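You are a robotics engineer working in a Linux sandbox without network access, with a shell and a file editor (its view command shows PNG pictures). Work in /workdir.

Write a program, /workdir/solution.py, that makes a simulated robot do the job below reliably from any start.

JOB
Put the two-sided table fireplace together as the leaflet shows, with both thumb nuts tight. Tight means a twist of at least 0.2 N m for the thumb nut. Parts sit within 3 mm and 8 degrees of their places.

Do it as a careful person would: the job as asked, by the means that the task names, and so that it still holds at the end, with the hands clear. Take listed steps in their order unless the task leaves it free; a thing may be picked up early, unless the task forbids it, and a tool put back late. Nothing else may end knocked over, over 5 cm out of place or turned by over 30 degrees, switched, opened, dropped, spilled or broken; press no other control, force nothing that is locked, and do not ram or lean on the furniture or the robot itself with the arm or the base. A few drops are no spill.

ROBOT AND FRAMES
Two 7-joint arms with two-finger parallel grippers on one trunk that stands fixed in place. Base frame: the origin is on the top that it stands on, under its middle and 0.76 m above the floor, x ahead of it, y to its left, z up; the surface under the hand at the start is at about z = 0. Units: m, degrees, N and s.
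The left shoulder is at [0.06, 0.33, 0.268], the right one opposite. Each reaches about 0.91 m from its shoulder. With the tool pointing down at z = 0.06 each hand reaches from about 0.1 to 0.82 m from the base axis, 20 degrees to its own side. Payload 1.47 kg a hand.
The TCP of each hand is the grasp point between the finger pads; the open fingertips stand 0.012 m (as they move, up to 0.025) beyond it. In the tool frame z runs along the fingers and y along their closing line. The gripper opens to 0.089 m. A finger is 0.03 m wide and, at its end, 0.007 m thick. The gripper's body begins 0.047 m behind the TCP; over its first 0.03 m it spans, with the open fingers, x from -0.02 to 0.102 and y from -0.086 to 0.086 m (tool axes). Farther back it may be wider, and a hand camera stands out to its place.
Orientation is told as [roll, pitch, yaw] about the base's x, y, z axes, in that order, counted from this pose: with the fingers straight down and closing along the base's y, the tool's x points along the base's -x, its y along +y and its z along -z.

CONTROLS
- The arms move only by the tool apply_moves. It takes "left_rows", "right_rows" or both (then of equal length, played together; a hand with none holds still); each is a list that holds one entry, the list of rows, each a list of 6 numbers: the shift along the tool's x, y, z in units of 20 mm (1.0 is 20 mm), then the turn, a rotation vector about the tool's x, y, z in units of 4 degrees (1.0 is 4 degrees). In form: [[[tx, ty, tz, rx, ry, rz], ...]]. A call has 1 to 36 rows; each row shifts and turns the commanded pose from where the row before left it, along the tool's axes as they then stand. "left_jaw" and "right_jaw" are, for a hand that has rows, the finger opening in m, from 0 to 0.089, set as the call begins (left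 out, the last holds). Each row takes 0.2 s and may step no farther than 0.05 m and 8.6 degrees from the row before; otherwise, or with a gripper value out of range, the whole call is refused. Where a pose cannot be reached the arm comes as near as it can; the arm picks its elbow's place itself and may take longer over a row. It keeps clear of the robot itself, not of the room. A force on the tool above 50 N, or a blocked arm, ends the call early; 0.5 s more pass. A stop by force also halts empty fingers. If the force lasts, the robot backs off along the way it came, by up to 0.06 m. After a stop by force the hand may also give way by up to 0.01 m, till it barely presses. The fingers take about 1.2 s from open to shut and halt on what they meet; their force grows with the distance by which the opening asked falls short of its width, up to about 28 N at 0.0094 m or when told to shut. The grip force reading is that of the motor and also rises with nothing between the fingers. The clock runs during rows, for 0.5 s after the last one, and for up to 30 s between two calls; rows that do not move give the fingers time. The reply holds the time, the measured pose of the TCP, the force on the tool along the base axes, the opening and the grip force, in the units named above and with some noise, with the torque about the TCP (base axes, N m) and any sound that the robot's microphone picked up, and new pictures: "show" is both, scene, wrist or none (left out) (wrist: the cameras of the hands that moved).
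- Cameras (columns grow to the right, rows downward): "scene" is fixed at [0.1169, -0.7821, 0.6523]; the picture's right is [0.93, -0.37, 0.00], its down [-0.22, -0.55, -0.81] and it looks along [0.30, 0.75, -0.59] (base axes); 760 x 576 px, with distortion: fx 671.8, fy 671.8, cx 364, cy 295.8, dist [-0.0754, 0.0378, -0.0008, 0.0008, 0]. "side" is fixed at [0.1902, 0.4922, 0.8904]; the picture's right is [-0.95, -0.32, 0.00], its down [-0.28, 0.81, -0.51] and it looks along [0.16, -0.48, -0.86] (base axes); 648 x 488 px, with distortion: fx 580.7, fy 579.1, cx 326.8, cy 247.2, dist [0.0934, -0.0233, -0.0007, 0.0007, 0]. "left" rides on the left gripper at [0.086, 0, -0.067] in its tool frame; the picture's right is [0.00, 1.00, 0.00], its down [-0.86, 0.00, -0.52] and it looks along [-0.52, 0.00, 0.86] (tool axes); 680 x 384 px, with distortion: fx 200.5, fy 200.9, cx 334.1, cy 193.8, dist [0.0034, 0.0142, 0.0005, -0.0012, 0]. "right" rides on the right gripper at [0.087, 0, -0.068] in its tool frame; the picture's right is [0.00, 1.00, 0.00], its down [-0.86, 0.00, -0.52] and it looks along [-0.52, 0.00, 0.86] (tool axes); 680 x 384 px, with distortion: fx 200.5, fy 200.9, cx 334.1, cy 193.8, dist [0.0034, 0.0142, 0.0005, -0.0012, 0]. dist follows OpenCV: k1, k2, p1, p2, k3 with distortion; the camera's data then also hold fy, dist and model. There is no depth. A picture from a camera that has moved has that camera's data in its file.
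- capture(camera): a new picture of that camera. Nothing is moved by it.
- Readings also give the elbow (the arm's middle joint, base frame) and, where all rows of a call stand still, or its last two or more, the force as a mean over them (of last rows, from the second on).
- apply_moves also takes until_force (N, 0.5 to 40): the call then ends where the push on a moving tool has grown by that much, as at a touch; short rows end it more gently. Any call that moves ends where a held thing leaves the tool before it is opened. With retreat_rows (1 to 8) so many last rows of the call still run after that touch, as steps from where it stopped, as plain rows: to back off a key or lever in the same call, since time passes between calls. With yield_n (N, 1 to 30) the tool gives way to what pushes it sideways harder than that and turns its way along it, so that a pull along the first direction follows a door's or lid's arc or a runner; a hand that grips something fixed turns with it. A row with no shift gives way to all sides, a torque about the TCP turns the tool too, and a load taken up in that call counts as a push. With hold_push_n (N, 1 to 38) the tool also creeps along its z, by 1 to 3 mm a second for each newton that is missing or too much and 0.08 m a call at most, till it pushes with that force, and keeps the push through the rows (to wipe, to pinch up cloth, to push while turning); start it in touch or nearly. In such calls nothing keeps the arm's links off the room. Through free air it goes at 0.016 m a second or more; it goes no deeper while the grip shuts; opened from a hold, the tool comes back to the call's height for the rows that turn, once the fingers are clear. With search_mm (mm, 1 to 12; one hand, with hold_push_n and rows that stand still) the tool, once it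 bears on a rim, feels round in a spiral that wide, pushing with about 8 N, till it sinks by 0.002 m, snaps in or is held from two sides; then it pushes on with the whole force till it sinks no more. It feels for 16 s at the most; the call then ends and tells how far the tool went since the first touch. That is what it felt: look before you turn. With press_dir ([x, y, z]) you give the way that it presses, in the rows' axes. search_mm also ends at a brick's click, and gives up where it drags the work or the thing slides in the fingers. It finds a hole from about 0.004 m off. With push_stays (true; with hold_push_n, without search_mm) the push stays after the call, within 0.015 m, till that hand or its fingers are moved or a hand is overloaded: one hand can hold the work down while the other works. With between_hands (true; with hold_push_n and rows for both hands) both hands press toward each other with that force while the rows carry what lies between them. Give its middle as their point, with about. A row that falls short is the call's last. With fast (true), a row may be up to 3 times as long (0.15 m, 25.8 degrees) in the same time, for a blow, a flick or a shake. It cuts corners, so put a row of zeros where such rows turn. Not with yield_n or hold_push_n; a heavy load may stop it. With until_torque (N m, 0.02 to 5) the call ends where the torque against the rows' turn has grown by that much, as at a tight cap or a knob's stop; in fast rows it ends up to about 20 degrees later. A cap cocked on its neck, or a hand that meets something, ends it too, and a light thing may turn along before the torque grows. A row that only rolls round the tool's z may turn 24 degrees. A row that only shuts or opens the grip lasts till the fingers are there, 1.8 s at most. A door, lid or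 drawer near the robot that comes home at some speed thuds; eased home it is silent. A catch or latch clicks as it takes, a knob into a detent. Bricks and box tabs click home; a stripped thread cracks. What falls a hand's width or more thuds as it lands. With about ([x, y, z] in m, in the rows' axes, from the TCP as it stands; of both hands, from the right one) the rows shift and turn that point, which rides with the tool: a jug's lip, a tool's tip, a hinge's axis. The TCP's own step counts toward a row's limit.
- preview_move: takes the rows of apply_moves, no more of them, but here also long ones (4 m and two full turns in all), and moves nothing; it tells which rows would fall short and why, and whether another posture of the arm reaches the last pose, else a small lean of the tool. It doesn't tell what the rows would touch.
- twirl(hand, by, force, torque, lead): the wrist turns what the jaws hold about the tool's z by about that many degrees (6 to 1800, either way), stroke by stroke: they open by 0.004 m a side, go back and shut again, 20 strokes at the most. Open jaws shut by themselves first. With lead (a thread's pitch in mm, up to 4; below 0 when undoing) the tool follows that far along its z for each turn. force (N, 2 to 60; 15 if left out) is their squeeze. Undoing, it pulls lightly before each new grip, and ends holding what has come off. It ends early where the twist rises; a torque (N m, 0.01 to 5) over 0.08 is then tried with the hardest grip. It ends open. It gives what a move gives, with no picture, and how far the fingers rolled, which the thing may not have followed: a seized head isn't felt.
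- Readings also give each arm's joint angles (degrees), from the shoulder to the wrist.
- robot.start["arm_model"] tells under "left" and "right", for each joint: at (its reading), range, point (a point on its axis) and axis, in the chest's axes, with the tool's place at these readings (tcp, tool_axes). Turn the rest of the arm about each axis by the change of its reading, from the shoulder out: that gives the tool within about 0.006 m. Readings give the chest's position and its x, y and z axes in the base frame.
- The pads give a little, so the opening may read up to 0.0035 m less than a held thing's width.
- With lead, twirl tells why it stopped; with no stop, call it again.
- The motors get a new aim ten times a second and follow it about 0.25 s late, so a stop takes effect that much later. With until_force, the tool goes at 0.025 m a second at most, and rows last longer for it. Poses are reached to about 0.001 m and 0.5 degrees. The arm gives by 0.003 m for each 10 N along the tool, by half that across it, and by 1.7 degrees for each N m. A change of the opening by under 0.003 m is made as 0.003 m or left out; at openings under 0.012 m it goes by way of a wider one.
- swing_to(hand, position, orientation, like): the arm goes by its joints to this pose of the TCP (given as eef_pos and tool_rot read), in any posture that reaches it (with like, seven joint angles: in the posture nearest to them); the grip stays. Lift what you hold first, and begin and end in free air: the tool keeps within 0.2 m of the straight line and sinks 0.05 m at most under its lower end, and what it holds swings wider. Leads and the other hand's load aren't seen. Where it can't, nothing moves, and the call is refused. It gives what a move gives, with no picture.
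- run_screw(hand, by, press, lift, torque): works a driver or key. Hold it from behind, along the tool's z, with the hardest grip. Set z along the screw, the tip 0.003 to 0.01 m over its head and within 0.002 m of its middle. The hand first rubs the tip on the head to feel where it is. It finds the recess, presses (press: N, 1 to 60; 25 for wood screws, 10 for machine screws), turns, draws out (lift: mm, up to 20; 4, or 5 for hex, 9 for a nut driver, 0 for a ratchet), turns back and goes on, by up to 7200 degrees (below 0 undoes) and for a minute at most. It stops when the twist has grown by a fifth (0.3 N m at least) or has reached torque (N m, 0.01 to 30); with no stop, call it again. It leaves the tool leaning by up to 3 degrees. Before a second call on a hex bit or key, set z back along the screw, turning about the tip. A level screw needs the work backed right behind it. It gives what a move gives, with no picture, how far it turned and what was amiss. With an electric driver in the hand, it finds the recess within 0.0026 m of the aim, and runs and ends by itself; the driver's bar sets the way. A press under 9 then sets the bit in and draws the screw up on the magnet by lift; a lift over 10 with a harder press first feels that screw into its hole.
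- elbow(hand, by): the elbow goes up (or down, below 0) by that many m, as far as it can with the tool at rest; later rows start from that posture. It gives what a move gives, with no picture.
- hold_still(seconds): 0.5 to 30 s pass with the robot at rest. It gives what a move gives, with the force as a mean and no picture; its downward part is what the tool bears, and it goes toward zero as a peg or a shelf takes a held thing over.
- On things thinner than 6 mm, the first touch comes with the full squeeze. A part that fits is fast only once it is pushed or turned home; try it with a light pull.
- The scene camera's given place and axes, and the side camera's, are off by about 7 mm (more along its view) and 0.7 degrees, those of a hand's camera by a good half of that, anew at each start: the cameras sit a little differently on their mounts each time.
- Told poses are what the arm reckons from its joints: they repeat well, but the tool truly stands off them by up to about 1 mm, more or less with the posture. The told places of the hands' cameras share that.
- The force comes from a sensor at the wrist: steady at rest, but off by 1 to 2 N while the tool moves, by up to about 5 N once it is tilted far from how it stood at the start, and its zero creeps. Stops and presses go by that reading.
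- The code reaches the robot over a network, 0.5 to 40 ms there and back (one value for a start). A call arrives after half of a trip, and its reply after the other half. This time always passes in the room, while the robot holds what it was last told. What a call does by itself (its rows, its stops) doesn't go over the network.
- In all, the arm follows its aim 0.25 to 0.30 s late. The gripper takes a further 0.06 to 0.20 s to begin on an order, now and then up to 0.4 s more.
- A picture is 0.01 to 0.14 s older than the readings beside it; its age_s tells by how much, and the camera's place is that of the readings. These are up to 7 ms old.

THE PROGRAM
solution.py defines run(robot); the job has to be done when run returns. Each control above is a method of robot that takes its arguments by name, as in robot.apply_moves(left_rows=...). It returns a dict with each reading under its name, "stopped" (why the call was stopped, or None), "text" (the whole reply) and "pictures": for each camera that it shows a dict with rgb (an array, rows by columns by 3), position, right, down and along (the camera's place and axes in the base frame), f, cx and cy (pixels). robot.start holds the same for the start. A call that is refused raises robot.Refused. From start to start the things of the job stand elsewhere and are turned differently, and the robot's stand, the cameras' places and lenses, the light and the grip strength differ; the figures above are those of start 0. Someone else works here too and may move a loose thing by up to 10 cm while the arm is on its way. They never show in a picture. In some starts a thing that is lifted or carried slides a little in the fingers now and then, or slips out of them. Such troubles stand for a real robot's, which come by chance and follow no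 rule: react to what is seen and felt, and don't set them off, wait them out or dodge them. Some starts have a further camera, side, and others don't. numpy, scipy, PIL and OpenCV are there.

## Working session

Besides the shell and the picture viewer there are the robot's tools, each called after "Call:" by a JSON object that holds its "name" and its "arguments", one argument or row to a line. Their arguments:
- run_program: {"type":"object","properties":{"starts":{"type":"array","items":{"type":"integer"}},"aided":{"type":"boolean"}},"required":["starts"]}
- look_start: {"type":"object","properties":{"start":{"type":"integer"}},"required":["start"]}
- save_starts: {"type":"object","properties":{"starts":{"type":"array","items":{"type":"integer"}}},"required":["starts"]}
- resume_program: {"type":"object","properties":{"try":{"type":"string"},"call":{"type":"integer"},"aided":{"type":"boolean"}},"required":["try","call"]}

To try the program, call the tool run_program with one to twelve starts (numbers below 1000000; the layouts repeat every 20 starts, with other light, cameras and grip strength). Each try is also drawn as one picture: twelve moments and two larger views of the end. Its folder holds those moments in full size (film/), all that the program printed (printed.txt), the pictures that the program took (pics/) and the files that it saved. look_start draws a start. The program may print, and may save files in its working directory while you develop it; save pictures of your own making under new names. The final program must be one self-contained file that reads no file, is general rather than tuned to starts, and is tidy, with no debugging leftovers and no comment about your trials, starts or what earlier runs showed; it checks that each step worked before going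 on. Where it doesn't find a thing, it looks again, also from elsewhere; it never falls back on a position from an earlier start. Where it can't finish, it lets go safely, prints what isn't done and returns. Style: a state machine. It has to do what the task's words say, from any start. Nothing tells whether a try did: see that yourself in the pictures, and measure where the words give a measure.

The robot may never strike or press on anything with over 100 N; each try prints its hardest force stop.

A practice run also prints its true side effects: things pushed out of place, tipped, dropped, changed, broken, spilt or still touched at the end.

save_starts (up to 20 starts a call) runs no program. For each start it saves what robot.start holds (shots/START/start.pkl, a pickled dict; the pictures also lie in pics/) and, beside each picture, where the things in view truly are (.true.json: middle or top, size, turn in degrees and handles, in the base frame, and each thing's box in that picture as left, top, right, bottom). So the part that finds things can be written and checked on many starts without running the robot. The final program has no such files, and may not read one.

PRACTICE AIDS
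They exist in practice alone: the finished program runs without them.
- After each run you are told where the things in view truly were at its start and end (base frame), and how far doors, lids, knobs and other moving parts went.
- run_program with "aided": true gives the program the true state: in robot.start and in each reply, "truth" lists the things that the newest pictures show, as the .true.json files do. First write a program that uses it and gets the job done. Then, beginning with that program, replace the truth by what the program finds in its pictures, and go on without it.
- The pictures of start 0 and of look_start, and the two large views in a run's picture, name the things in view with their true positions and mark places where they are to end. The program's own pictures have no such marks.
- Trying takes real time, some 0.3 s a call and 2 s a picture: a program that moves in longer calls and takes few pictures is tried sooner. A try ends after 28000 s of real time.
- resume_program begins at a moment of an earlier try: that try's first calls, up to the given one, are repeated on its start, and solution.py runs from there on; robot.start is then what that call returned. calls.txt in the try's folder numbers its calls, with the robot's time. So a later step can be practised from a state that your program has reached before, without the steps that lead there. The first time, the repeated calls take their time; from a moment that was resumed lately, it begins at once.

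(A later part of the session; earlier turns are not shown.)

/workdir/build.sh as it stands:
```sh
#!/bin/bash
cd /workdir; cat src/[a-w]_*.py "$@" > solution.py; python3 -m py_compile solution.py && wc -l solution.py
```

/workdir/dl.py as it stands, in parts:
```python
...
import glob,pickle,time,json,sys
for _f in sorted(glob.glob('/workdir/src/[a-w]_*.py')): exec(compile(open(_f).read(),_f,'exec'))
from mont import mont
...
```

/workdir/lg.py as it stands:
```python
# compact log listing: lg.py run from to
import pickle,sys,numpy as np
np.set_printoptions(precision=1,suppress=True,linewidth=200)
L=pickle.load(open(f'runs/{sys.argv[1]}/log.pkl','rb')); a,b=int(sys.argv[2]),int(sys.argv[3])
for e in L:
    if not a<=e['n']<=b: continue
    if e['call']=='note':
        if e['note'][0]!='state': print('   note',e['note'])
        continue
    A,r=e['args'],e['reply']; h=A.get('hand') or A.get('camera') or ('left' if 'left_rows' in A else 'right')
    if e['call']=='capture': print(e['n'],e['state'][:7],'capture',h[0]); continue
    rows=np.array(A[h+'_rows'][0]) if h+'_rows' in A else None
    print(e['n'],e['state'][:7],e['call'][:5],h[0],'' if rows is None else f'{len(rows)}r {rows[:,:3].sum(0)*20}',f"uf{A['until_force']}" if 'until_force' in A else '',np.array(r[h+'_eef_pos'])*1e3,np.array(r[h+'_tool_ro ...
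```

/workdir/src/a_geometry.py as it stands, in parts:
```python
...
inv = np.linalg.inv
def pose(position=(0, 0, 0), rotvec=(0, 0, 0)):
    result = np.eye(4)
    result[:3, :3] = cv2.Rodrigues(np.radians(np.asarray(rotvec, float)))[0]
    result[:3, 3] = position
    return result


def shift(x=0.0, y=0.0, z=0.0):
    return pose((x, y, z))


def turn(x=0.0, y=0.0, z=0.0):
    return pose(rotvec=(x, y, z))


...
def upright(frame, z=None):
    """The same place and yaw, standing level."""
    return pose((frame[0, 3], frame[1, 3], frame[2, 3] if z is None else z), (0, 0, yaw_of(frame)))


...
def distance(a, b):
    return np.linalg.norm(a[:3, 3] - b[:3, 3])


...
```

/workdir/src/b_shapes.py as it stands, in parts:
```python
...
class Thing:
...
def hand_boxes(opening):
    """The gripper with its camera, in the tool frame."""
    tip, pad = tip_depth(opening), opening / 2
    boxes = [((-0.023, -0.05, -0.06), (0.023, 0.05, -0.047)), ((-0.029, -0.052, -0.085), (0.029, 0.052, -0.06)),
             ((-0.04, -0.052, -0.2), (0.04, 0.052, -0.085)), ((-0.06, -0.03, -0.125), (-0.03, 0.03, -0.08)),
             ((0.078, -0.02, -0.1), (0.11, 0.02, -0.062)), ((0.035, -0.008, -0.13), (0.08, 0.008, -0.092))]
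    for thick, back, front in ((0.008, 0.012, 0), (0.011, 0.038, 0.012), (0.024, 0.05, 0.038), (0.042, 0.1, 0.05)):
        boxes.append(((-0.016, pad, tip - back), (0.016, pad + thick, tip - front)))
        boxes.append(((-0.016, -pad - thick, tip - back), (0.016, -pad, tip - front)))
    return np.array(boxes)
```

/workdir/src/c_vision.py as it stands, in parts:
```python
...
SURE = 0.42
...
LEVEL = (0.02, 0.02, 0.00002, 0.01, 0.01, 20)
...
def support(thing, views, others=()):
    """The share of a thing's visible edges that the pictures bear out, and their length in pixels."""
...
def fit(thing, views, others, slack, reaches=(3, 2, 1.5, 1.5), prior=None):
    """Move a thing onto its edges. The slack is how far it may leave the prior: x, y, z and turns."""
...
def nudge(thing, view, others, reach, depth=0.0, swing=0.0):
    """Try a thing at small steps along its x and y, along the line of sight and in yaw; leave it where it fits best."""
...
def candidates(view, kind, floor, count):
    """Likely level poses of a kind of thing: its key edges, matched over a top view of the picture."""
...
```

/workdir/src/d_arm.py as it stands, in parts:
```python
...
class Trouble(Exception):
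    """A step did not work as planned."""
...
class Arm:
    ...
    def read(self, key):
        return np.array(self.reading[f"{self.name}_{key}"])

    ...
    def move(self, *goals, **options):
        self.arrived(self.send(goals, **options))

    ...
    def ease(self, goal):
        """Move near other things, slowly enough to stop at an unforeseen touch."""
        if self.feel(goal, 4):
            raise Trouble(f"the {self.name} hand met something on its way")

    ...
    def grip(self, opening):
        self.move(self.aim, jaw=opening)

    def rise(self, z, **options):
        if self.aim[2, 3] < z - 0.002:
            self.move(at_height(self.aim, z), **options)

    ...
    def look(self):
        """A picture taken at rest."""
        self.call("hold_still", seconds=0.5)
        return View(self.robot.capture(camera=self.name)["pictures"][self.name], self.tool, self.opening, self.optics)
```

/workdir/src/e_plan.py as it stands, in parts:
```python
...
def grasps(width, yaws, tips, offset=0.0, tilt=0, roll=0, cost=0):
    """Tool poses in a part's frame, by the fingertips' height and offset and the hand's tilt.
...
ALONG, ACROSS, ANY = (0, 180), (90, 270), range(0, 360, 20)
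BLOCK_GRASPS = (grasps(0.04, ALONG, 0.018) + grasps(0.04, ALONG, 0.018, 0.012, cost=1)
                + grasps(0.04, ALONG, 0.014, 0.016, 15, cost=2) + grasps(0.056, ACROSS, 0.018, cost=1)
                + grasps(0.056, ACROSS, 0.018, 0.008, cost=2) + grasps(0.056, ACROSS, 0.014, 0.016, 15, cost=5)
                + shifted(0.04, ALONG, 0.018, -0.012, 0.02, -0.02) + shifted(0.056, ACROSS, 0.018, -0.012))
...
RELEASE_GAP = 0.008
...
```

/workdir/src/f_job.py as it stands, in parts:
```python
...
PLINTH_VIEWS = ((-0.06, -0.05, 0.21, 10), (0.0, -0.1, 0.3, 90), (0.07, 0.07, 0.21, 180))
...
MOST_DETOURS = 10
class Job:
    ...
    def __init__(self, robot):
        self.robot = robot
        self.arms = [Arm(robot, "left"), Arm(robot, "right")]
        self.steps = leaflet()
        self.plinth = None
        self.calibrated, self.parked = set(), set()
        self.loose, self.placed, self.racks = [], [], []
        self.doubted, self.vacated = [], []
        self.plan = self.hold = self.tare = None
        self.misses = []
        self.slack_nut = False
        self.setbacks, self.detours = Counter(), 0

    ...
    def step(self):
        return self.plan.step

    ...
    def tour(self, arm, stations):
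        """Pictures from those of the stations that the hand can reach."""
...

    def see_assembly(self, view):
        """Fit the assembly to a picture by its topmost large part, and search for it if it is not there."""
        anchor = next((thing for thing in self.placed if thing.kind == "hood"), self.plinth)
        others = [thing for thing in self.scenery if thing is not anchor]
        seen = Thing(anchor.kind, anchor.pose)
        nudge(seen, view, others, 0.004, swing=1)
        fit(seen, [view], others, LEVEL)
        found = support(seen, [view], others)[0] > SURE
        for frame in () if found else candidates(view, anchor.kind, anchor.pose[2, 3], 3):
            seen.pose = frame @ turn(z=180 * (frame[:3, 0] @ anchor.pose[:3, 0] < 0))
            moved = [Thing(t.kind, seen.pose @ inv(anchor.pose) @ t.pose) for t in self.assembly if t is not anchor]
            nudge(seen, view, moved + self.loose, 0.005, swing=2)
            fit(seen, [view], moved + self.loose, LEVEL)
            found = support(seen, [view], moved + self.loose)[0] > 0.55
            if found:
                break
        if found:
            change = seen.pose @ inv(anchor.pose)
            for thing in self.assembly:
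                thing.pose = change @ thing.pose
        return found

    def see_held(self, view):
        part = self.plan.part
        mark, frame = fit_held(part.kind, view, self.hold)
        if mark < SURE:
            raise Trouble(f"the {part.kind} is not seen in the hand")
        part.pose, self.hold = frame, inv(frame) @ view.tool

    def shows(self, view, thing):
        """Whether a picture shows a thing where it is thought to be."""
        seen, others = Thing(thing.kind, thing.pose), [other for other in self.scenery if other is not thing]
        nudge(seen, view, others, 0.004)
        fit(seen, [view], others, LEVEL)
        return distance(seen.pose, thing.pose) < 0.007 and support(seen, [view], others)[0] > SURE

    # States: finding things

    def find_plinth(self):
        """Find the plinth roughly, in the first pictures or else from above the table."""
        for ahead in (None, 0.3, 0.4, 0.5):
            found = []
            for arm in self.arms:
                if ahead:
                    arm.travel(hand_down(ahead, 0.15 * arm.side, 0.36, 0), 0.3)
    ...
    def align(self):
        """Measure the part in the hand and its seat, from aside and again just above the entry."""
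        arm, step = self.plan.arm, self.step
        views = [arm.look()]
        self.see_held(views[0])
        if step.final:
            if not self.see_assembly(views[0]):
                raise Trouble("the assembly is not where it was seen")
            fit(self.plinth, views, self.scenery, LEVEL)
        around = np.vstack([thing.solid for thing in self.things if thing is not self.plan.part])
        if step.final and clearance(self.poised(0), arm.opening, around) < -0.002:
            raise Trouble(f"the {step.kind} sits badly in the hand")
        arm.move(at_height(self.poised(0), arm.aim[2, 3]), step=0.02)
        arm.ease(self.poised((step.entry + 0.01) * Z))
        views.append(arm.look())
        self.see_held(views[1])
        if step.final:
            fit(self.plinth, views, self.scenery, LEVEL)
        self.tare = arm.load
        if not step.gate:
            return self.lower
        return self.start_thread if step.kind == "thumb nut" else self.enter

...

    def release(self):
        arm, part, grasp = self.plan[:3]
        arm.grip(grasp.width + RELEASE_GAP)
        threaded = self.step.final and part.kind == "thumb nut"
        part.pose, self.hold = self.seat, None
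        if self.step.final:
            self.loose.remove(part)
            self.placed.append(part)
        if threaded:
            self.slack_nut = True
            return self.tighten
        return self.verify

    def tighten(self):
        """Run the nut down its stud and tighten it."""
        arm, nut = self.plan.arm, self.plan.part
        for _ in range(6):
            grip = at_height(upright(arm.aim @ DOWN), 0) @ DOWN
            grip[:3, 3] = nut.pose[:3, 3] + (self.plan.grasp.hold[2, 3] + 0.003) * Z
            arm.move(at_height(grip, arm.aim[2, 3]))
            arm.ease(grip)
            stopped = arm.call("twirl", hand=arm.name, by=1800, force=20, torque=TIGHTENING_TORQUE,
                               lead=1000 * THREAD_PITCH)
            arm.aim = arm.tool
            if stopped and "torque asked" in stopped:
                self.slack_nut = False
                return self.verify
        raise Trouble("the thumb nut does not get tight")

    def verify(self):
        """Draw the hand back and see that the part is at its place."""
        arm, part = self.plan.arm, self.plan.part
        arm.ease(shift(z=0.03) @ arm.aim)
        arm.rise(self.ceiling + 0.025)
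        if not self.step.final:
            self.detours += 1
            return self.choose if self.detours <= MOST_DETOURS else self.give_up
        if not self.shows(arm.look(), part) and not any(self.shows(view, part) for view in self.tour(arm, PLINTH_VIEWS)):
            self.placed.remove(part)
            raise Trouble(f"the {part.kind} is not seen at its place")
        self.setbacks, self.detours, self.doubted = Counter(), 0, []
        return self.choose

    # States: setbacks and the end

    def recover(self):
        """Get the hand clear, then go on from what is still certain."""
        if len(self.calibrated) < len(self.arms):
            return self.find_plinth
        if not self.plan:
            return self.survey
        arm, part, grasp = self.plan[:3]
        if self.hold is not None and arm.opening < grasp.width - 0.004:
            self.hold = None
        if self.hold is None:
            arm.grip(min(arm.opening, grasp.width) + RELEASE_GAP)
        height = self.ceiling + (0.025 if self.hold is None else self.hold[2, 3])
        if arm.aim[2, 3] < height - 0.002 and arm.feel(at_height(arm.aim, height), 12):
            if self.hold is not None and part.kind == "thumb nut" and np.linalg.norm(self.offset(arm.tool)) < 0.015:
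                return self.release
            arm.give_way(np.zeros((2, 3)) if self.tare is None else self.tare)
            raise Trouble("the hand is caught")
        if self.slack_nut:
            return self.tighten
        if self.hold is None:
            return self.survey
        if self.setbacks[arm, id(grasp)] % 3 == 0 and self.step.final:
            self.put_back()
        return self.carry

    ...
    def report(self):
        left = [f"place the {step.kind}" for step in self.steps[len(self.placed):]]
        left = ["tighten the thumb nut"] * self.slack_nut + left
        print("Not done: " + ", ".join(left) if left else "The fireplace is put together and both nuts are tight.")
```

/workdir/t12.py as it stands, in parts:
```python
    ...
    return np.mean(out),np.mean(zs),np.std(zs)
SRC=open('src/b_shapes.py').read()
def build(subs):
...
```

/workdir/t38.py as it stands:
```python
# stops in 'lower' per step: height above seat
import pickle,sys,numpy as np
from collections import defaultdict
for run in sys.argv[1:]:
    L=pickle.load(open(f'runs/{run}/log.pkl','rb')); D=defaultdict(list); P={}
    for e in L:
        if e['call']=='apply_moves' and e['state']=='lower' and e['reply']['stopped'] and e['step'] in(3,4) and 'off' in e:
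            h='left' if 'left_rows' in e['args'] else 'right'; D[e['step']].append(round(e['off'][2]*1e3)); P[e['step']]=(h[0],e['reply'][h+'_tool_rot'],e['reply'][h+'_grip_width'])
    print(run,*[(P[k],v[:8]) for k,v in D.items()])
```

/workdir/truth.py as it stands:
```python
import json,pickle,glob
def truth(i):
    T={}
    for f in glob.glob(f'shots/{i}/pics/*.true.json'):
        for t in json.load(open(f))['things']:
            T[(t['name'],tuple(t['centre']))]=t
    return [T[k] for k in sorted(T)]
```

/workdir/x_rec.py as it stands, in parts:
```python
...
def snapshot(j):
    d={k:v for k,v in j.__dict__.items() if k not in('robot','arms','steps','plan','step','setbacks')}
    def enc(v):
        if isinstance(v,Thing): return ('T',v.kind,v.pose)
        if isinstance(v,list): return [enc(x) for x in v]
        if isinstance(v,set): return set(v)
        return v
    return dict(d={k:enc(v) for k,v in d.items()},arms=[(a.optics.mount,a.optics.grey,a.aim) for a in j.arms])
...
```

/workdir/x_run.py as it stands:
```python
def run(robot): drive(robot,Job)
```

```bash
cd /workdir && cat > ed.py <<'E'
def sub(f,a,b):
    f='/workdir/src/'+f+'.py' if '/' not in f else f
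    s=open(f).read(); assert s.count(a)==1,(f,s.count(a),a); open(f,'w').write(s.replace(a,b))
def between(f,a,b,new):
    f='/workdir/src/'+f+'.py'; s=open(f).read(); i=s.index(a); j=s.index(b,i); open(f,'w').write(s[:i]+new+s[j:])
E
python3 - <<'E'
from ed import *
sub('b_shapes','((-0.023, -0.05, -0.06), (0.023, 0.05, -0.047))','((-0.023, -0.05, -0.06), (0.029, 0.05, -0.047))')
sub('e_plan','grasps(0.04, ALONG, 0.014, 0.016, 15, cost=2)','grasps(0.04, ALONG, 0.014, 0.018, 17, cost=2)')
sub('e_plan','grasps(0.056, ACROSS, 0.014, 0.016, 15, cost=5)','grasps(0.056, ACROSS, 0.014, 0.016, 18, cost=5)')
between('f_job','    def see_assembly','    def see_held','''    def see_assembly(self, view):
        """Fit the assembly to a picture by its topmost large part; if that is not convincing, see if it has moved."""
        anchor = next((thing for thing in self.placed if thing.kind == "hood"), self.plinth)
        others = [thing for thing in self.scenery if thing is not anchor]
        seen = Thing(anchor.kind, anchor.pose)
        fit(seen, [view], others, LEVEL)
        best, change = support(seen, [view], others)[0], seen.pose @ inv(anchor.pose)
        for frame in candidates(view, anchor.kind, anchor.pose[2, 3], 3) if best < 0.65 else ():
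            seen.pose = frame @ turn(z=180 * (frame[:3, 0] @ anchor.pose[:3, 0] < 0))
            moved = [Thing(t.kind, seen.pose @ inv(anchor.pose) @ t.pose) for t in self.assembly if t is not anchor]
            nudge(seen, view, moved + self.loose, 0.005, swing=2)
            fit(seen, [view], moved + self.loose, LEVEL)
            mark = support(seen, [view], moved + self.loose)[0]
            if mark > max(best + 0.1, 0.55):
                best, change = mark, seen.pose @ inv(anchor.pose)
        if best < 0.25:
            raise Trouble("the assembly is not where it was seen")
        for thing in self.assembly:
            thing.pose = change @ thing.pose

''')
sub('f_job','''            if not self.see_assembly(views[0]):
                raise Trouble("the assembly is not where it was seen")
''','''            self.see_assembly(views[0])
''')
between('f_job','    def shows','    # States: finding','''    def spot(self, view, thing):
        """The pose at which a picture shows a thing about where it is thought to be, or None."""
        seen, others = Thing(thing.kind, thing.pose), [other for other in self.scenery if other is not thing]
        nudge(seen, view, others, 0.004)
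        fit(seen, [view], others, LEVEL)
        return seen.pose if distance(seen.pose, thing.pose) < 0.007 and support(seen, [view], others)[0] > SURE else None

    def shows(self, views, thing):
        return any(self.spot(view, thing) is not None for view in views)

''')
between('f_job','    def release','    def tighten','''    def release(self):
        arm, part, grasp = self.plan[:3]
        arm.grip(grasp.width + RELEASE_GAP)
        part.pose, self.hold = self.seat, None
        self.pending = self.verify
        if not self.step.final:
            return self.verify
        self.loose.remove(part)
        self.placed.append(part)
        if part.kind == "thumb nut":
            self.pending = self.tighten
        return self.steady if part.kind == "glass pane" else self.pending

    def steady(self):
        """A pane may tip in its slot when it is let go: cage it between the fingers until it stays upright."""
        arm, part, grasp = self.plan[:3]
        for _ in range(8):
            for gap in (0.003, RELEASE_GAP):
                arm.move(arm.aim, jaw=grasp.width + gap, still=6)
            seen = self.spot(arm.look(), part)
            if seen is not None and abs((inv(arm.tool) @ seen)[1, 3]) < 0.0018:
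                break
        return self.verify

''')
sub('f_job','''                self.slack_nut = False
                return self.verify''','''                self.pending = self.verify
                return self.verify''')
between('f_job','    def verify','    # States: setbacks','''    def verify(self):
        """Draw the hand back and see that the part is at its place."""
        arm, part = self.plan.arm, self.plan.part
        if arm.aim[2, 3] < self.ceiling + 0.02:
            arm.ease(shift(z=0.03) @ arm.aim)
        arm.rise(self.ceiling + 0.025)
        if not self.step.final:
            self.pending, self.detours = None, self.detours + 1
            return self.choose if self.detours <= MOST_DETOURS else self.give_up
        seen = self.shows([arm.look()], part) or self.shows(self.tour(arm, PLINTH_VIEWS), part)
        self.pending = None
        if not seen:
            self.placed.remove(part)
            raise Trouble(f"the {part.kind} is not seen at its place")
        self.setbacks, self.detours, self.doubted = Counter(), 0, []
        return self.choose

''')
sub('f_job','''        if self.slack_nut:
            return self.tighten
        if self.hold is None:
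            return self.survey
''','''        if self.hold is None:
            return self.pending or self.survey
''')
sub('f_job','        self.slack_nut = False\n','')
sub('f_job','self.plan = self.hold = self.tare = None','self.plan = self.hold = self.tare = self.pending = None')
sub('f_job','["tighten the thumb nut"] * self.slack_nut + left','["tighten the thumb nut"] * (self.pending == self.tighten) + left')
sub('/workdir/x_rec.py',"'step','setbacks')","'step','setbacks','pending')")
E
./build.sh x_rec.py x_run.py; cat t7.py; timeout 550 python3 t7.py 5 0 12 2>&1 | tail -20
```

```text
1653 solution.py
# planner Monte Carlo: t7.py seed first last ; one random part is moved just before its step
exec(open('dl.py').read())
from truth import truth
PL=pickle.load(open('v/plinths.pkl','rb')); rng=np.random.default_rng(int(sys.argv[1])); MOVE=int(sys.argv[1])>0
class R: pass
for s in range(int(sys.argv[2]),int(sys.argv[3])):
    R.start=pickle.load(open(f'shots/{s}/start.pkl','rb')); j=Job(R); j.plinth=Thing('plinth',PL[s]); t0=time.time()
    j.loose=[t for t in true_things(truth(s)) if t.kind!='plinth']; j.racks=[Thing('rack',t.pose) for t in j.loose if t.kind=='glass pane']
    trays=[t for t in truth(s) if 'tray' in t['name']]; line=f'{s}: '; moved=set()
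    for it in range(30):
        if len(j.placed)==14: break
        try:
            j.choose(); p=j.plan.part
            if MOVE and p.kind!='glass pane' and len(j.placed) not in moved:
                moved.add(len(j.placed)); old=p.pose
                for _ in range(200):
                    a=rng.uniform(0,6.28); q=Thing(p.kind,pose(rng.uniform(.03,.1)*np.array([np.cos(a),np.sin(a),0]))@old@turn(z=rng.uniform(-10,10)))
                    ok=any((np.abs(q.solid[:,:2]-t['centre'][:2])<(.155,.1)).all() for t in trays) or not trays
                    if ok and all(min(q.gap(o),o.gap(q))>.006 for o in j.things if o is not p): p.pose=q.pose; break
                j.choose()
        except Trouble as e:
            st=j.steps[len(j.placed)]; line+=f'NONE({st.kind} {[show(t.pose)[:2] for t in j.loose if t.kind==st.kind]}) '; j.plan=Plan(j.arms[0],[t for t in j.loose if t.kind==st.kind][0],None,0,0,st)
        pl=j.plan; j.vacated.insert(0,Thing(pl.part.kind,upright(pl.part.pose))); pl.part.pose=j.seat
        if pl.grasp: line+=f"{pl.arm.name[0]}{pl.cost:.0f}{'' if j.step.base else '[R '+pl.part.kind[:5]+' t%d'%lean_of(pl.grasp.take@DOWN)+']'} "
        if j.step.base: j.loose.remove(pl.part); j.placed.append(pl.part)
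    print(line,round(time.time()-t0),flush=True)
Traceback (most recent call last):
  File "/workdir/t7.py", line 24, in <module>
    if pl.grasp: line+=f"{pl.arm.name[0]}{pl.cost:.0f}{'' if j.step.base else '[R '+pl.part.kind[:5]+' t%d'%lean_of(pl.grasp.take@DOWN)+']'} "
                                                             ^^^^^^^^^^^
AttributeError: 'Step' object has no attribute 'base'
```

```bash
cd /workdir && sed -i 's/step\.base/step.final/g' t7.py && (timeout 560 python3 t7.py 5 0 10 > v/a.txt 2>&1 & timeout 560 python3 t7.py 5 10 20 > v/b.txt 2>&1; wait; cat v/a.txt v/b.txt | cut -c1-200)
```

```text
0: l9[R sands t0] l0 l0 r2 l8 l4 l0 l0 l0 l0 r0 r0 r0 r0 r0  40
1: l0 l0 r11[R white t22] l0 l2 l2 l0 r7 l0 l12[R sands t30] l0 r1 r1 r0 r2 r11[R thumb t22] r0  20
2: l2 l0 r10[R white t14] l0 l2 l2 l0 l0 l0 l4 r0 r0 r12[R hood t14] r2 r0 r2  17
3: l0 l9[R sands t0] l0 r1 r2 l2 l0 l0 l0 l0 r1 r1 r0 r0 r0  23
4: l0 l0 r0 l2 l2 r3 l1 l0 l4 r0 r0 r0 r0 r11[R thumb t22] r0  18
5: l7 l0 r11[R white t14] l0 l2 l2 l0 l0 l0 r3 r1 r1 r0 r0 r0  19
6: l2 l0 r2 l2 l2 l0 l0 l0 l2 r0 r0 r0 r0 r0  16
7: l9[R sands t0] l0 l0 l7 l2 l2 l0 l0 l0 l12[R sands t30] l0 r0 r0 r0 r2 r2  23
8: l2 l0 r2 l2 l2 l0 l0 l0 l11[R sands t14] l0 r1 r1 r0 r0 r2  14
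9: l2 l0 r0 l2 l2 l0 l0 l0 l4 r0 r0 r12[R hood t14] r2 r2 r0  17
10: l0 l0 r0 l2 l2 l0 l11[R slate t14] l0 l0 l0 r0 r0 r0 r0 r0  17
11: l0 l0 l13[R white t14] l0 l2 l2 l0 l0 l0 l3 r1 r1 r0 r2 r0  32
12: l0 l0 l5 l2 l2 l0 l0 l0 l0 r1 r1 r0 r2 r0  25
13: l0 l0 r11[R white t22] l0 l2 l2 l0 l0 l0 l2 r0 r0 r0 r10[R thumb t14] r0 NONE(thumb nut [[123.3, -320.0]])  18
14: l2 l0 r3 l2 l2 l0 l0 l0 l0 r0 r1 r0 r0 r2  19
15: l10[R sands t0] l0 l0 r2 l2 l2 r3 l2 l0 l11[R sands t22] l0 r0 r0 r0 r2 r0  28
16: l0 l0 r0 l2 l2 l0 l0 l0 l0 r0 r0 r0 r0 r2  15
17: l0 l0 r1 l2 l2 l0 l2 l0 l7 r0 r0 r12[R hood t14] r2 r4 r12[R thumb t30] r0  23
18: l9[R sands t0] l0 l0 r1 r2 l2 l0 l0 l0 l0 r1 r1 r0 r0 r2  19
19: l2 l0 r1 l2 l2 l0 l4 l2 l4 r0 r0 r0 r0 r11[R thumb t22] r0  17
```

Call:
{"name": "run_program", "arguments": {
  "starts": [13,16,18,19,24,27]
}}

```text
start 13: the program ran to its end; ended at 1392 s after 613 calls; force stops 0; side effects: none; picture: runs/019_start13/film.png
truly, at the start (base frame, m): burner middle [0.408, 0.233, 0.035], turned -88.0 degrees; brown log middle [0.466, 0.233, 0.014], turned -92.0 degrees; white log middle [0.245, -0.22, 0.014], turned 0.0 degrees; sandstone block middle [0.21, 0.281, 0.023], turned -2.0 degrees; sandstone block middle [0.35, 0.185, 0.023], turned -1.0 degrees; slate block middle [0.21, 0.185, 0.023], turned 0.0 degrees; slate block middle [0.277, 0.296, 0.023], turned 98.0 degrees; sandstone block middle [0.35, 0.281, 0.023], turned 2.0 degrees; sandstone block middle [0.28, 0.185, 0.023], turned 3.0 degrees; glass pane middle [0.415, -0.216, 0.066], turned 0.0 degrees; glass pane middle [0.415, -0.258, 0.066], turned 0.0 degrees; fireplace hood middle [0.34, -0.355, 0.029], turned 0.0 degrees; thumb nut middle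 [0.212, -0.269, 0.013], turned 90.0 degrees; thumb nut middle [0.282, -0.269, 0.013], turned 90.0 degrees; kettle lid middle [0.484, 0.446, 0.215], turned to -0.0 degrees (shut 0.0, open 82.0); leaflet middle [0.614, -0.057, 0.133], turned -91.0 degrees
truly, at the end (base frame, m): burner middle [0.37, -0.035, 0.05], turned -90.0 degrees; brown log middle [0.369, -0.035, 0.059], turned -90.0 degrees; white log middle [0.37, -0.035, 0.077], turned -90.0 degrees; sandstone block middle [0.37, 0.065, 0.126], turned 90.0 degrees; sandstone block middle [0.37, 0.065, 0.054], turned 91.0 degrees; slate block middle [0.37, 0.065, 0.09], turned 90.0 degrees; slate block middle [0.37, -0.135, 0.09], turned -90.0 degrees; sandstone block middle [0.37, -0.135, 0.054], turned 90.0 degrees; sandstone block middle [0.37, -0.135, 0.126], turned 90.0 degrees; glass pane middle [0.33, -0.034, 0.081], turned -90.0 degrees; glass pane middle [0.41, -0.034, 0.081], turned -90.0 degrees; fireplace hood middle [0.369, -0.035, 0.168], turned -90.0 degrees; thumb nut middle [0.37, 0.065, 0.156], turned 80.0 degrees; thumb nut middle [0.37, -0.135, 0.156], turned -179.0 degrees; kettle lid middle [0.484, 0.446, 0.215], turned to -0.0 degrees (shut 0.0, open 82.0); water jug middle [0.24, 0.52, 0.105], turned 110.0 degrees
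truly, parts that move: kettle lid turns from 0 (shut) to 82 (open) degrees: -0 at the start, -0 to -0 on the way, -0 at the end
The fireplace is put together and both nuts are tight.

start 16: the program ran to its end; ended at 1381 s after 585 calls; force stops 0; side effects: none; picture: runs/019_start16/film.png
truly, at the start (base frame, m): burner middle [0.458, 0.283, 0.035], turned -88.0 degrees; brown log middle [0.516, 0.283, 0.014], turned -92.0 degrees; white log middle [0.293, -0.166, 0.014], turned -3.0 degrees; sandstone block middle [0.26, 0.331, 0.023], turned -2.0 degrees; sandstone block middle [0.4, 0.235, 0.023], turned -1.0 degrees; slate block middle [0.26, 0.235, 0.023], turned 0.0 degrees; slate block middle [0.33, 0.331, 0.023], turned 1.0 degrees; sandstone block middle [0.4, 0.331, 0.023], turned 2.0 degrees; sandstone block middle [0.33, 0.235, 0.023], turned 3.0 degrees; glass pane middle [0.463, -0.171, 0.066], turned -3.0 degrees; glass pane middle [0.461, -0.213, 0.066], turned -3.0 degrees; fireplace hood middle [0.38, -0.306, 0.029], turned -3.0 degrees; thumb nut middle [0.241, -0.21, 0.013], turned -173.0 degrees; thumb nut middle [0.327, -0.217, 0.013], turned 87.0 degrees; kettle lid middle [0.534, 0.496, 0.215], turned to -0.0 degrees (shut 0.0, open 82.0); fireplace parts tray middle [0.39, 0.283, 0.006], turned -90.0 degrees
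truly, at the end (base frame, m): burner middle [0.42, 0.015, 0.05], turned -90.0 degrees; brown log middle [0.419, 0.015, 0.059], turned 91.0 degrees; white log middle [0.419, 0.015, 0.077], turned 90.0 degrees; sandstone block middle [0.419, 0.116, 0.126], turned 91.0 degrees; sandstone block middle [0.42, -0.084, 0.054], turned 90.0 degrees; slate block middle [0.419, 0.115, 0.09], turned -90.0 degrees; slate block middle [0.42, -0.084, 0.09], turned 90.0 degrees; sandstone block middle [0.42, -0.085, 0.126], turned 90.0 degrees; sandstone block middle [0.419, 0.115, 0.054], turned 91.0 degrees; glass pane middle [0.379, 0.016, 0.081], turned -90.0 degrees; glass pane middle [0.459, 0.016, 0.081], turned -90.0 degrees; fireplace hood middle [0.42, 0.015, 0.168], turned -90.0 degrees; thumb nut middle [0.419, 0.115, 0.156], turned -83.0 degrees; thumb nut middle [0.42, -0.085, 0.156], turned -150.0 degrees; kettle lid middle [0.534, 0.496, 0.215], turned to -0.0 degrees (shut 0.0, open 82.0); water jug middle [0.29, 0.57, 0.105], turned 110.0 degrees
truly, parts that move: kettle lid turns from 0 (shut) to 82 (open) degrees: -0 at the start, -0 to -0 on the way, -0 at the end
carry: the left hand did not get where it was sent (stopped in row 4 (left hand): the held thing left the tool; the commanded pose is now the measured one)
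  [82] step 1
lower: the sandstone block binds on its way down
  [230] step 4
The fireplace is put together and both nuts are tight.

start 18: the program ran to its end; ended at 1277 s after 555 calls; force stops 0; side effects: none; picture: runs/019_start18/film.png
truly, at the start (base frame, m): burner middle [0.458, 0.183, 0.035], turned -88.0 degrees; brown log middle [0.516, 0.183, 0.014], turned -92.0 degrees; white log middle [0.295, -0.27, 0.014], turned 0.0 degrees; sandstone block middle [0.26, 0.231, 0.023], turned -2.0 degrees; sandstone block middle [0.4, 0.135, 0.023], turned -1.0 degrees; slate block middle [0.267, 0.148, 0.023], turned 23.0 degrees; slate block middle [0.33, 0.231, 0.023], turned 1.0 degrees; sandstone block middle [0.4, 0.231, 0.023], turned 2.0 degrees; sandstone block middle [0.33, 0.135, 0.023], turned 3.0 degrees; glass pane middle [0.465, -0.265, 0.066], turned 0.0 degrees; glass pane middle [0.465, -0.307, 0.066], turned 0.0 degrees; fireplace hood middle [0.39, -0.405, 0.029], turned 0.0 degrees; thumb nut middle [0.262, -0.319, 0.013], turned 90.0 degrees; thumb nut middle [0.364, -0.324, 0.013], turned 131.0 degrees; kettle lid middle [0.534, 0.396, 0.215], turned to -0.0 degrees (shut 0.0, open 82.0); fireplace parts tray middle [0.39, 0.183, 0.006], turned -90.0 degrees
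truly, at the end (base frame, m): burner middle [0.42, -0.085, 0.05], turned -90.0 degrees; brown log middle [0.419, -0.085, 0.059], turned -90.0 degrees; white log middle [0.42, -0.084, 0.077], turned -90.0 degrees; sandstone block middle [0.42, 0.015, 0.126], turned 90.0 degrees; sandstone block middle [0.421, 0.015, 0.054], turned 90.0 degrees; slate block middle [0.42, 0.015, 0.09], turned 90.0 degrees; slate block middle [0.42, -0.185, 0.09], turned 90.0 degrees; sandstone block middle [0.419, -0.184, 0.054], turned 90.0 degrees; sandstone block middle [0.42, -0.185, 0.126], turned 90.0 degrees; glass pane middle [0.38, -0.085, 0.081], turned 90.0 degrees; glass pane middle [0.46, -0.084, 0.081], turned 90.0 degrees; fireplace hood middle [0.42, -0.084, 0.168], turned -90.0 degrees; thumb nut middle [0.42, 0.015, 0.156], turned -149.0 degrees; thumb nut middle [0.42, -0.185, 0.156], turned -134.0 degrees; kettle lid middle [0.534, 0.396, 0.215], turned to -0.0 degrees (shut 0.0, open 82.0); water jug middle [0.29, 0.47, 0.105], turned 110.0 degrees
truly, parts that move: kettle lid turns from 0 (shut) to 82 (open) degrees: -0 at the start, -0 to -0 on the way, -0 at the end
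The fireplace is put together and both nuts are tight.

start 19: the program ran to its end; ended at 1405 s after 583 calls; force stops 0; side effects: none; picture: runs/019_start19/film.png
truly, at the start (base frame, m): burner middle [0.408, 0.233, 0.035], turned -88.0 degrees; brown log middle [0.466, 0.233, 0.014], turned -92.0 degrees; white log middle [0.245, -0.22, 0.014], turned 0.0 degrees; sandstone block middle [0.21, 0.281, 0.023], turned -2.0 degrees; sandstone block middle [0.35, 0.185, 0.023], turned -1.0 degrees; slate block middle [0.21, 0.185, 0.023], turned 0.0 degrees; slate block middle [0.28, 0.281, 0.023], turned 1.0 degrees; sandstone block middle [0.35, 0.281, 0.023], turned 2.0 degrees; sandstone block middle [0.28, 0.185, 0.023], turned 3.0 degrees; glass pane middle [0.415, -0.215, 0.066], turned 0.0 degrees; glass pane middle [0.415, -0.257, 0.066], turned 0.0 degrees; fireplace hood middle [0.34, -0.355, 0.029], turned 0.0 degrees; thumb nut middle [0.212, -0.269, 0.013], turned 90.0 degrees; thumb nut middle [0.282, -0.269, 0.013], turned 90.0 degrees; kettle lid middle [0.484, 0.446, 0.215], turned to -0.0 degrees (shut 0.0, open 82.0); leaflet middle [0.605, -0.035, 0.133], turned -90.0 degrees
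truly, at the end (base frame, m): burner middle [0.369, -0.035, 0.05], turned -90.0 degrees; brown log middle [0.369, -0.035, 0.059], turned -89.0 degrees; white log middle [0.369, -0.035, 0.077], turned -89.0 degrees; sandstone block middle [0.368, 0.066, 0.126], turned 91.0 degrees; sandstone block middle [0.37, -0.135, 0.054], turned 91.0 degrees; slate block middle [0.368, 0.066, 0.09], turned 90.0 degrees; slate block middle [0.37, -0.134, 0.09], turned 90.0 degrees; sandstone block middle [0.368, 0.066, 0.054], turned 91.0 degrees; sandstone block middle [0.37, -0.134, 0.126], turned 90.0 degrees; glass pane middle [0.329, -0.034, 0.081], turned -89.0 degrees; glass pane middle [0.409, -0.034, 0.081], turned -89.0 degrees; fireplace hood middle [0.37, -0.035, 0.168], turned -90.0 degrees; thumb nut middle [0.368, 0.065, 0.156], turned 77.0 degrees; thumb nut middle [0.37, -0.135, 0.156], turned -170.0 degrees; kettle lid middle [0.484, 0.446, 0.215], turned to -0.0 degrees (shut 0.0, open 82.0); water jug middle [0.24, 0.52, 0.105], turned 110.0 degrees
truly, parts that move: kettle lid turns from 0 (shut) to 82 (open) degrees: -0 at the start, -0 to -0 on the way, -0 at the end
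The fireplace is put together and both nuts are tight.

start 24: the program ran to its end; ended at 1495 s after 638 calls; force stops 0; side effects: none; picture: runs/019_start24/film.png
truly, at the start (base frame, m): burner middle [0.406, 0.253, 0.035], turned 91.0 degrees; brown log middle [0.466, 0.233, 0.014], turned -92.0 degrees; white log middle [0.245, -0.22, 0.014], turned 0.0 degrees; sandstone block middle [0.21, 0.281, 0.023], turned -2.0 degrees; sandstone block middle [0.35, 0.185, 0.023], turned -1.0 degrees; slate block middle [0.21, 0.185, 0.023], turned 0.0 degrees; slate block middle [0.28, 0.281, 0.023], turned 1.0 degrees; sandstone block middle [0.35, 0.281, 0.023], turned 2.0 degrees; sandstone block middle [0.281, 0.197, 0.023], turned 0.0 degrees; glass pane middle [0.415, -0.216, 0.066], turned 0.0 degrees; glass pane middle [0.415, -0.258, 0.066], turned 0.0 degrees; fireplace hood middle [0.34, -0.355, 0.029], turned 0.0 degrees; thumb nut middle [0.212, -0.269, 0.013], turned 90.0 degrees; thumb nut middle [0.282, -0.269, 0.013], turned 90.0 degrees; kettle lid middle [0.484, 0.446, 0.215], turned to -0.0 degrees (shut 0.0, open 82.0); fireplace plinth middle [0.37, -0.035, 0.078], turned -90.0 degrees
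truly, at the end (base frame, m): burner middle [0.371, -0.035, 0.05], turned 90.0 degrees; brown log middle [0.371, -0.034, 0.059], turned -90.0 degrees; white log middle [0.371, -0.035, 0.077], turned -90.0 degrees; sandstone block middle [0.37, 0.065, 0.126], turned 90.0 degrees; sandstone block middle [0.37, -0.135, 0.054], turned 89.0 degrees; slate block middle [0.37, 0.064, 0.09], turned 90.0 degrees; slate block middle [0.371, -0.135, 0.09], turned 90.0 degrees; sandstone block middle [0.37, 0.064, 0.054], turned 90.0 degrees; sandstone block middle [0.37, -0.135, 0.126], turned 90.0 degrees; glass pane middle [0.33, -0.035, 0.081], turned -90.0 degrees; glass pane middle [0.41, -0.035, 0.081], turned -90.0 degrees; fireplace hood middle [0.37, -0.036, 0.168], turned -90.0 degrees; thumb nut middle [0.37, 0.065, 0.156], turned 103.0 degrees; thumb nut middle [0.37, -0.135, 0.156], turned 173.0 degrees; kettle lid middle [0.484, 0.446, 0.215], turned to -0.0 degrees (shut 0.0, open 82.0); water jug middle [0.24, 0.52, 0.105], turned 110.0 degrees
truly, parts that move: kettle lid turns from 0 (shut) to 82 (open) degrees: -0 at the start, -0 to -0 on the way, -0 at the end
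carry: the left hand did not get where it was sent (stopped in row 4 (left hand): the held thing left the tool; the commanded pose is now the measured one)
  [146] step 3
carry: the right hand did not get where it was sent (None)
  [172] step 3
carry: the left hand did not get where it was sent (stopped (left hand): the held thing left the tool; the commanded pose is now the measured one)
  [358] step 8
The fireplace is put together and both nuts are tight.

start 27: the program ran to its end; ended at 1447 s after 580 calls; force stops 0; side effects: none; picture: runs/019_start27/film.png
truly, at the start (base frame, m): burner middle [0.408, 0.233, 0.035], turned -88.0 degrees; brown log middle [0.464, 0.264, 0.014], turned 77.0 degrees; white log middle [0.245, -0.22, 0.014], turned 0.0 degrees; sandstone block middle [0.21, 0.281, 0.023], turned -2.0 degrees; sandstone block middle [0.35, 0.185, 0.023], turned -1.0 degrees; slate block middle [0.213, 0.159, 0.023], turned -176.0 degrees; slate block middle [0.28, 0.281, 0.023], turned 1.0 degrees; sandstone block middle [0.35, 0.281, 0.023], turned 2.0 degrees; sandstone block middle [0.28, 0.185, 0.023], turned 3.0 degrees; glass pane middle [0.415, -0.215, 0.066], turned 0.0 degrees; glass pane middle [0.415, -0.257, 0.066], turned 0.0 degrees; fireplace hood middle [0.34, -0.355, 0.029], turned 0.0 degrees; thumb nut middle [0.212, -0.269, 0.013], turned 90.0 degrees; thumb nut middle [0.282, -0.269, 0.013], turned 90.0 degrees; leaflet middle [0.614, -0.03, 0.133], turned -89.0 degrees; fireplace plinth middle [0.37, -0.035, 0.078], turned -90.0 degrees
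truly, at the end (base frame, m): burner middle [0.37, -0.035, 0.05], turned -90.0 degrees; brown log middle [0.37, -0.035, 0.059], turned -90.0 degrees; white log middle [0.37, -0.035, 0.077], turned -90.0 degrees; sandstone block middle [0.37, 0.065, 0.126], turned 90.0 degrees; sandstone block middle [0.369, 0.065, 0.054], turned 90.0 degrees; slate block middle [0.371, -0.135, 0.09], turned -90.0 degrees; slate block middle [0.37, 0.065, 0.09], turned 90.0 degrees; sandstone block middle [0.369, -0.135, 0.054], turned 90.0 degrees; sandstone block middle [0.37, -0.135, 0.126], turned 90.0 degrees; glass pane middle [0.33, -0.034, 0.081], turned -90.0 degrees; glass pane middle [0.41, -0.034, 0.081], turned -90.0 degrees; fireplace hood middle [0.37, -0.035, 0.168], turned -90.0 degrees; thumb nut middle [0.37, 0.065, 0.156], turned 96.0 degrees; thumb nut middle [0.37, -0.135, 0.156], turned 154.0 degrees; kettle lid middle [0.484, 0.446, 0.215], turned to -0.0 degrees (shut 0.0, open 82.0); water jug middle [0.24, 0.52, 0.105], turned 110.0 degrees
truly, parts that move: kettle lid turns from 0 (shut) to 82 (open) degrees: -0 at the start, -0 to -0 on the way, -0 at the end
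approach: the brown log is not where it was seen
  [77] step 1
The fireplace is put together and both nuts are tight.
```

```bash
cd /workdir
python3 t38.py $(ls runs | grep -E "^019"); python3 lg.py 019_start16 205 231 | cut -c1-150 | grep -v "hold_\|capture"; python3 lg.py 019_start24 162 176 | cut -c1-150 | grep -v "hold_\|capture"
```

```text
019_start13 (('l', [-0.2, 18.1, -180.0], 0.0402), [31, 6, 6, 6, 6]) (('l', [-0.1, 16.7, -179.7], 0.0402), [0])
019_start16 (('l', [-0.1, 18.8, -180.0], 0.04), [0]) (('l', [-0.1, 17.8, -179.4], 0.04), [50, 7, 7, 6, 6, 6, 6, 6])
019_start18 (('l', [-0.2, 16.9, -180.0], 0.0399), [67, 40, 1]) (('l', [0.2, 17.0, 180.0], 0.0399), [20, 1])
019_start19 (('l', [-0.1, 16.8, 180.0], 0.04), [1]) (('l', [-0.2, 16.6, 179.9], 0.04), [0])
019_start24 (('r', [0.0, 16.7, 179.4], 0.04), [5, 5, 5]) (('l', [0.0, 16.3, 180.0], 0.04), [0])
019_start27 (('l', [-0.3, 17.3, 179.6], 0.04), [92, 66, 13, 1]) (('l', [0.0, 17.0, -179.5], 0.04), [0])
205 align apply l 3r [57.   0.8 17.3]  [394.1 116.5 216.1] [  -0.1   16.6 -179.9] F [-0.1  0.3 -1.5] w 40.0 [ -0.4  -0.3 143.5] 
206 align apply l 4r [-4.2  0.  14.1] uf4 [394.  116.6 201.4] [  -0.1   16.6 -179.9] F [-0.1  0.4 -1.3] w 40.0 [ -0.3  -0.4 128.8] 
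209 enter apply l 1r [-0.3  0.3  0.3]  [394.1 116.4 201.8] [  -0.1   16.6 -179.9] F [ 0.   0.3 -1.4] w 40.0 [ -0.5  -0.4 129.4] 
210 enter apply l 5r [-4.8  0.  15.8] uf4 [393.2 116.  184.2] [  -0.1   16.6 -179.9] F [-0.2  0.  -1.5] w 40.0 [  0.4  -0.  111.8] 
211 enter apply l 2r [ 0.4  0.  -0.5]  [393.7 116.  185.1] [  -0.1   16.6 -179.9] F [-0.1  0.  -1.3] w 40.0 [ -0.1  -0.  112.7] 
212 enter apply l 19r [-3.2  0.  10.5] uf1.5 [393.6 116.2 173.4] [  -0.1   16.6 -179.9] F [ 0.   0.2 -1.5] w 40.0 [ -0.   -0.2 101. ] 
213 lower apply l 33r [-28.1   0.   93.4] uf3.0 [392.8 115.5 122.7] [  -0.1   16.6 -179.9] F [ 0.6  0.4 -1.9] w 40.0 [ 0.8  0.5 50.3] the force on the
214 lower apply l 1r [ 0.1 -0.   0. ]  [392.8 115.5 122.8] [  -0.1   16.6 -179.9] F [ 0.5  0.3 -1.6] w 40.0 [ 0.8  0.5 50.4] 
215 lower apply l 16r [-13.4  -0.   44.4] uf4.5 [393.3 115.8  79.4] [  -0.1   16.6 -179.9] F [ 0.   0.2 -1. ] w 40.0 [0.3 0.2 7. ] the force on the to
216 lower apply l 1r [0. 0. 0.]  [393.3 115.8  79.4] [  -0.1   16.6 -179.9] F [-0.1  0.1 -1.3] w 40.0 [0.3 0.2 7. ] 
217 lower apply l 2r [-0.9  0.   3. ] uf6.0 [393.2 115.4  79. ] [  -0.1   17.  -179.8] F [-0.6 -0.1  0.2] w 40.0 [0.1 0.5 6.8] the force on the tool c
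218 lower apply l 1r [-0.1  0.1 -0. ]  [393.2 115.5  79. ] [  -0.1   17.  -179.8] F [ 0.  -0.3 -0.1] w 40.0 [0.1 0.4 6.8] 
219 lower apply l 1r [-0.8  0.   2.6] uf7.5 [393.3 115.4  78.5] [  -0.1   17.4 -179.8] F [-1.6  0.6  3. ] w 40.0 [-0.2  0.5  6.5] 
220 lower apply l 13r [-3.8  0.  12.4] uf7.5 [393.  115.7  78.2] [  -0.1   17.6 -179.8] F [-0.7  0.7  0.8] w 40.0 [-0.1  0.2  6.3] the force on the to
221 lower apply l 1r [-0.2 -0.1 -0.1]  [392.9 115.7  78.4] [  -0.1   17.5 -179.8] F [ 0.1  0.3 -1.3] w 40.0 [0.1 0.2 6.5] 
222 lower apply l 15r [-4.4  0.  14.2] uf9.0 [393.  115.6  78. ] [  -0.1   17.7 -179.8] F [ 0.4 -0.1  0.9] w 40.0 [-0.1  0.3  6.2] the force on the to
223 lower apply l 1r [0.1 0.1 0. ]  [393.  115.7  77.9] [  -0.1   17.8 -179.8] F [0.2 0.1 0. ] w 40.0 [-0.2  0.2  6.1] 
224 lower apply l 15r [-4.5  0.  14. ] uf10 [393.2 115.6  77.6] [  -0.1   18.1 -179.7] F [ 0.5  0.2 -0.4] w 40.0 [-0.6  0.3  5.9] the force on the too
225 lower apply l 1r [0.1 0.  0. ]  [393.2 115.6  77.6] [  -0.1   18.  -179.7] F [-0.6  0.8  0.5] w 40.0 [-0.5  0.3  5.9] 
226 lower apply l 15r [-4.4 -0.  13.6] uf10 [393.3 115.4  77.6] [  -0.1   18.  -179.7] F [-0.7  0.9  1.1] w 40.0 [-0.6  0.5  5.9] the force on the too
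227 lower apply l 1r [-0.2 -0.2 -0.1]  [392.6 115.9  77.7] [   0.3   18.4 -179.7] F [ 0.4 -0.3  0.6] w 40.0 [-0.2  0.3  6.2] 
228 lower apply l 15r [-4.5 -0.  13.6] uf10 [392.6 115.9  77.6] [  -0.1   18.2 -179.6] F [-0.7  0.8  2.3] w 40.0 [-0.  -0.1  6. ] the force on the too
229 lower apply l 1r [-0.2 -0.2 -0.1]  [392.6 115.9  77.5] [  -0.1   18.2 -179.6] F [0.1 0.7 1.1] w 40.0 [-0.  -0.1  5.9] 
230 lower apply l 15r [-4.5 -0.  13.6] uf10 [392.8 115.5  77.5] [   0.    18.2 -179.6] F [0.  0.7 1.1] w 40.0 [-0.2  0.4  5.9] the force on the tool c
231 recover apply l 35r [  43.6    0.2 -131.8] uf12 [391.1 116.4 217.1] [  -0.1   18.2 -179.6] F [ 0.2  0.3 -1.5] w 40.0 [  1.5  -0.6 145.5] 
164 approac apply r 1r [-0.6  0.6 -0.2]  [349.8 210.4 204.9] [ 0.2 17.1 89. ] F [-0.1  0.  -0.3] w 51.6  
165 approac apply r 33r [-38.   -0.  124.2] uf4 [349.6 211.2  72.9] [ 0.2 17.1 89. ] F [-0.2  0.  -0.1] w 51.6  
168 grasp apply r 1r [ 0.2 -0.3  0.1]  [349.6 211.3  73.3] [ 0.2 17.1 89. ] F [-0.2  0.1 -0.1] w 51.6  
169 grasp apply r 12r [-9.8  0.  32. ] uf3 [350.  210.8  40. ] [ 0.2 17.1 89. ] F [ 0.   0.1 -0.1] w 51.6  
170 grasp apply r 1r [0. 0. 0.]  [350.  210.7  40. ] [ 0.2 17.1 88.9] F [-0.3 -0.3  0. ] w 40.0  
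171 carry apply r 4r [  5.8   0.  -19.1]  [349.7 211.   60.1] [ 0.2 17.  88.9] F [-0.1  0.  -1.9] w 40.0 [  20.2 -320.1  -10.9] 
172 carry apply r 4r [  44.8    0.  -146.7]  [349.8 210.1 210.9] [ 0.3 17.3 89. ] F [-0.1 -0.2 -2.9] w 40.0 [  20.1 -319.   140. ] 
173 recover apply r 2r [ 1.2  0.  -4. ] uf12 [350.6 211.  217.3] [ 0.2 17.  89. ] F [ 0.   0.1 -1.9] w 40.0 [  19.3 -320.1  146.3] 
174 carry swing r   [ 284.2 -135.   214.7] [  -0.1   17.  -179.9] F [ 0.1 -0.1 -1.9] w 40.0 [ 60.    0.  143.7] 
```

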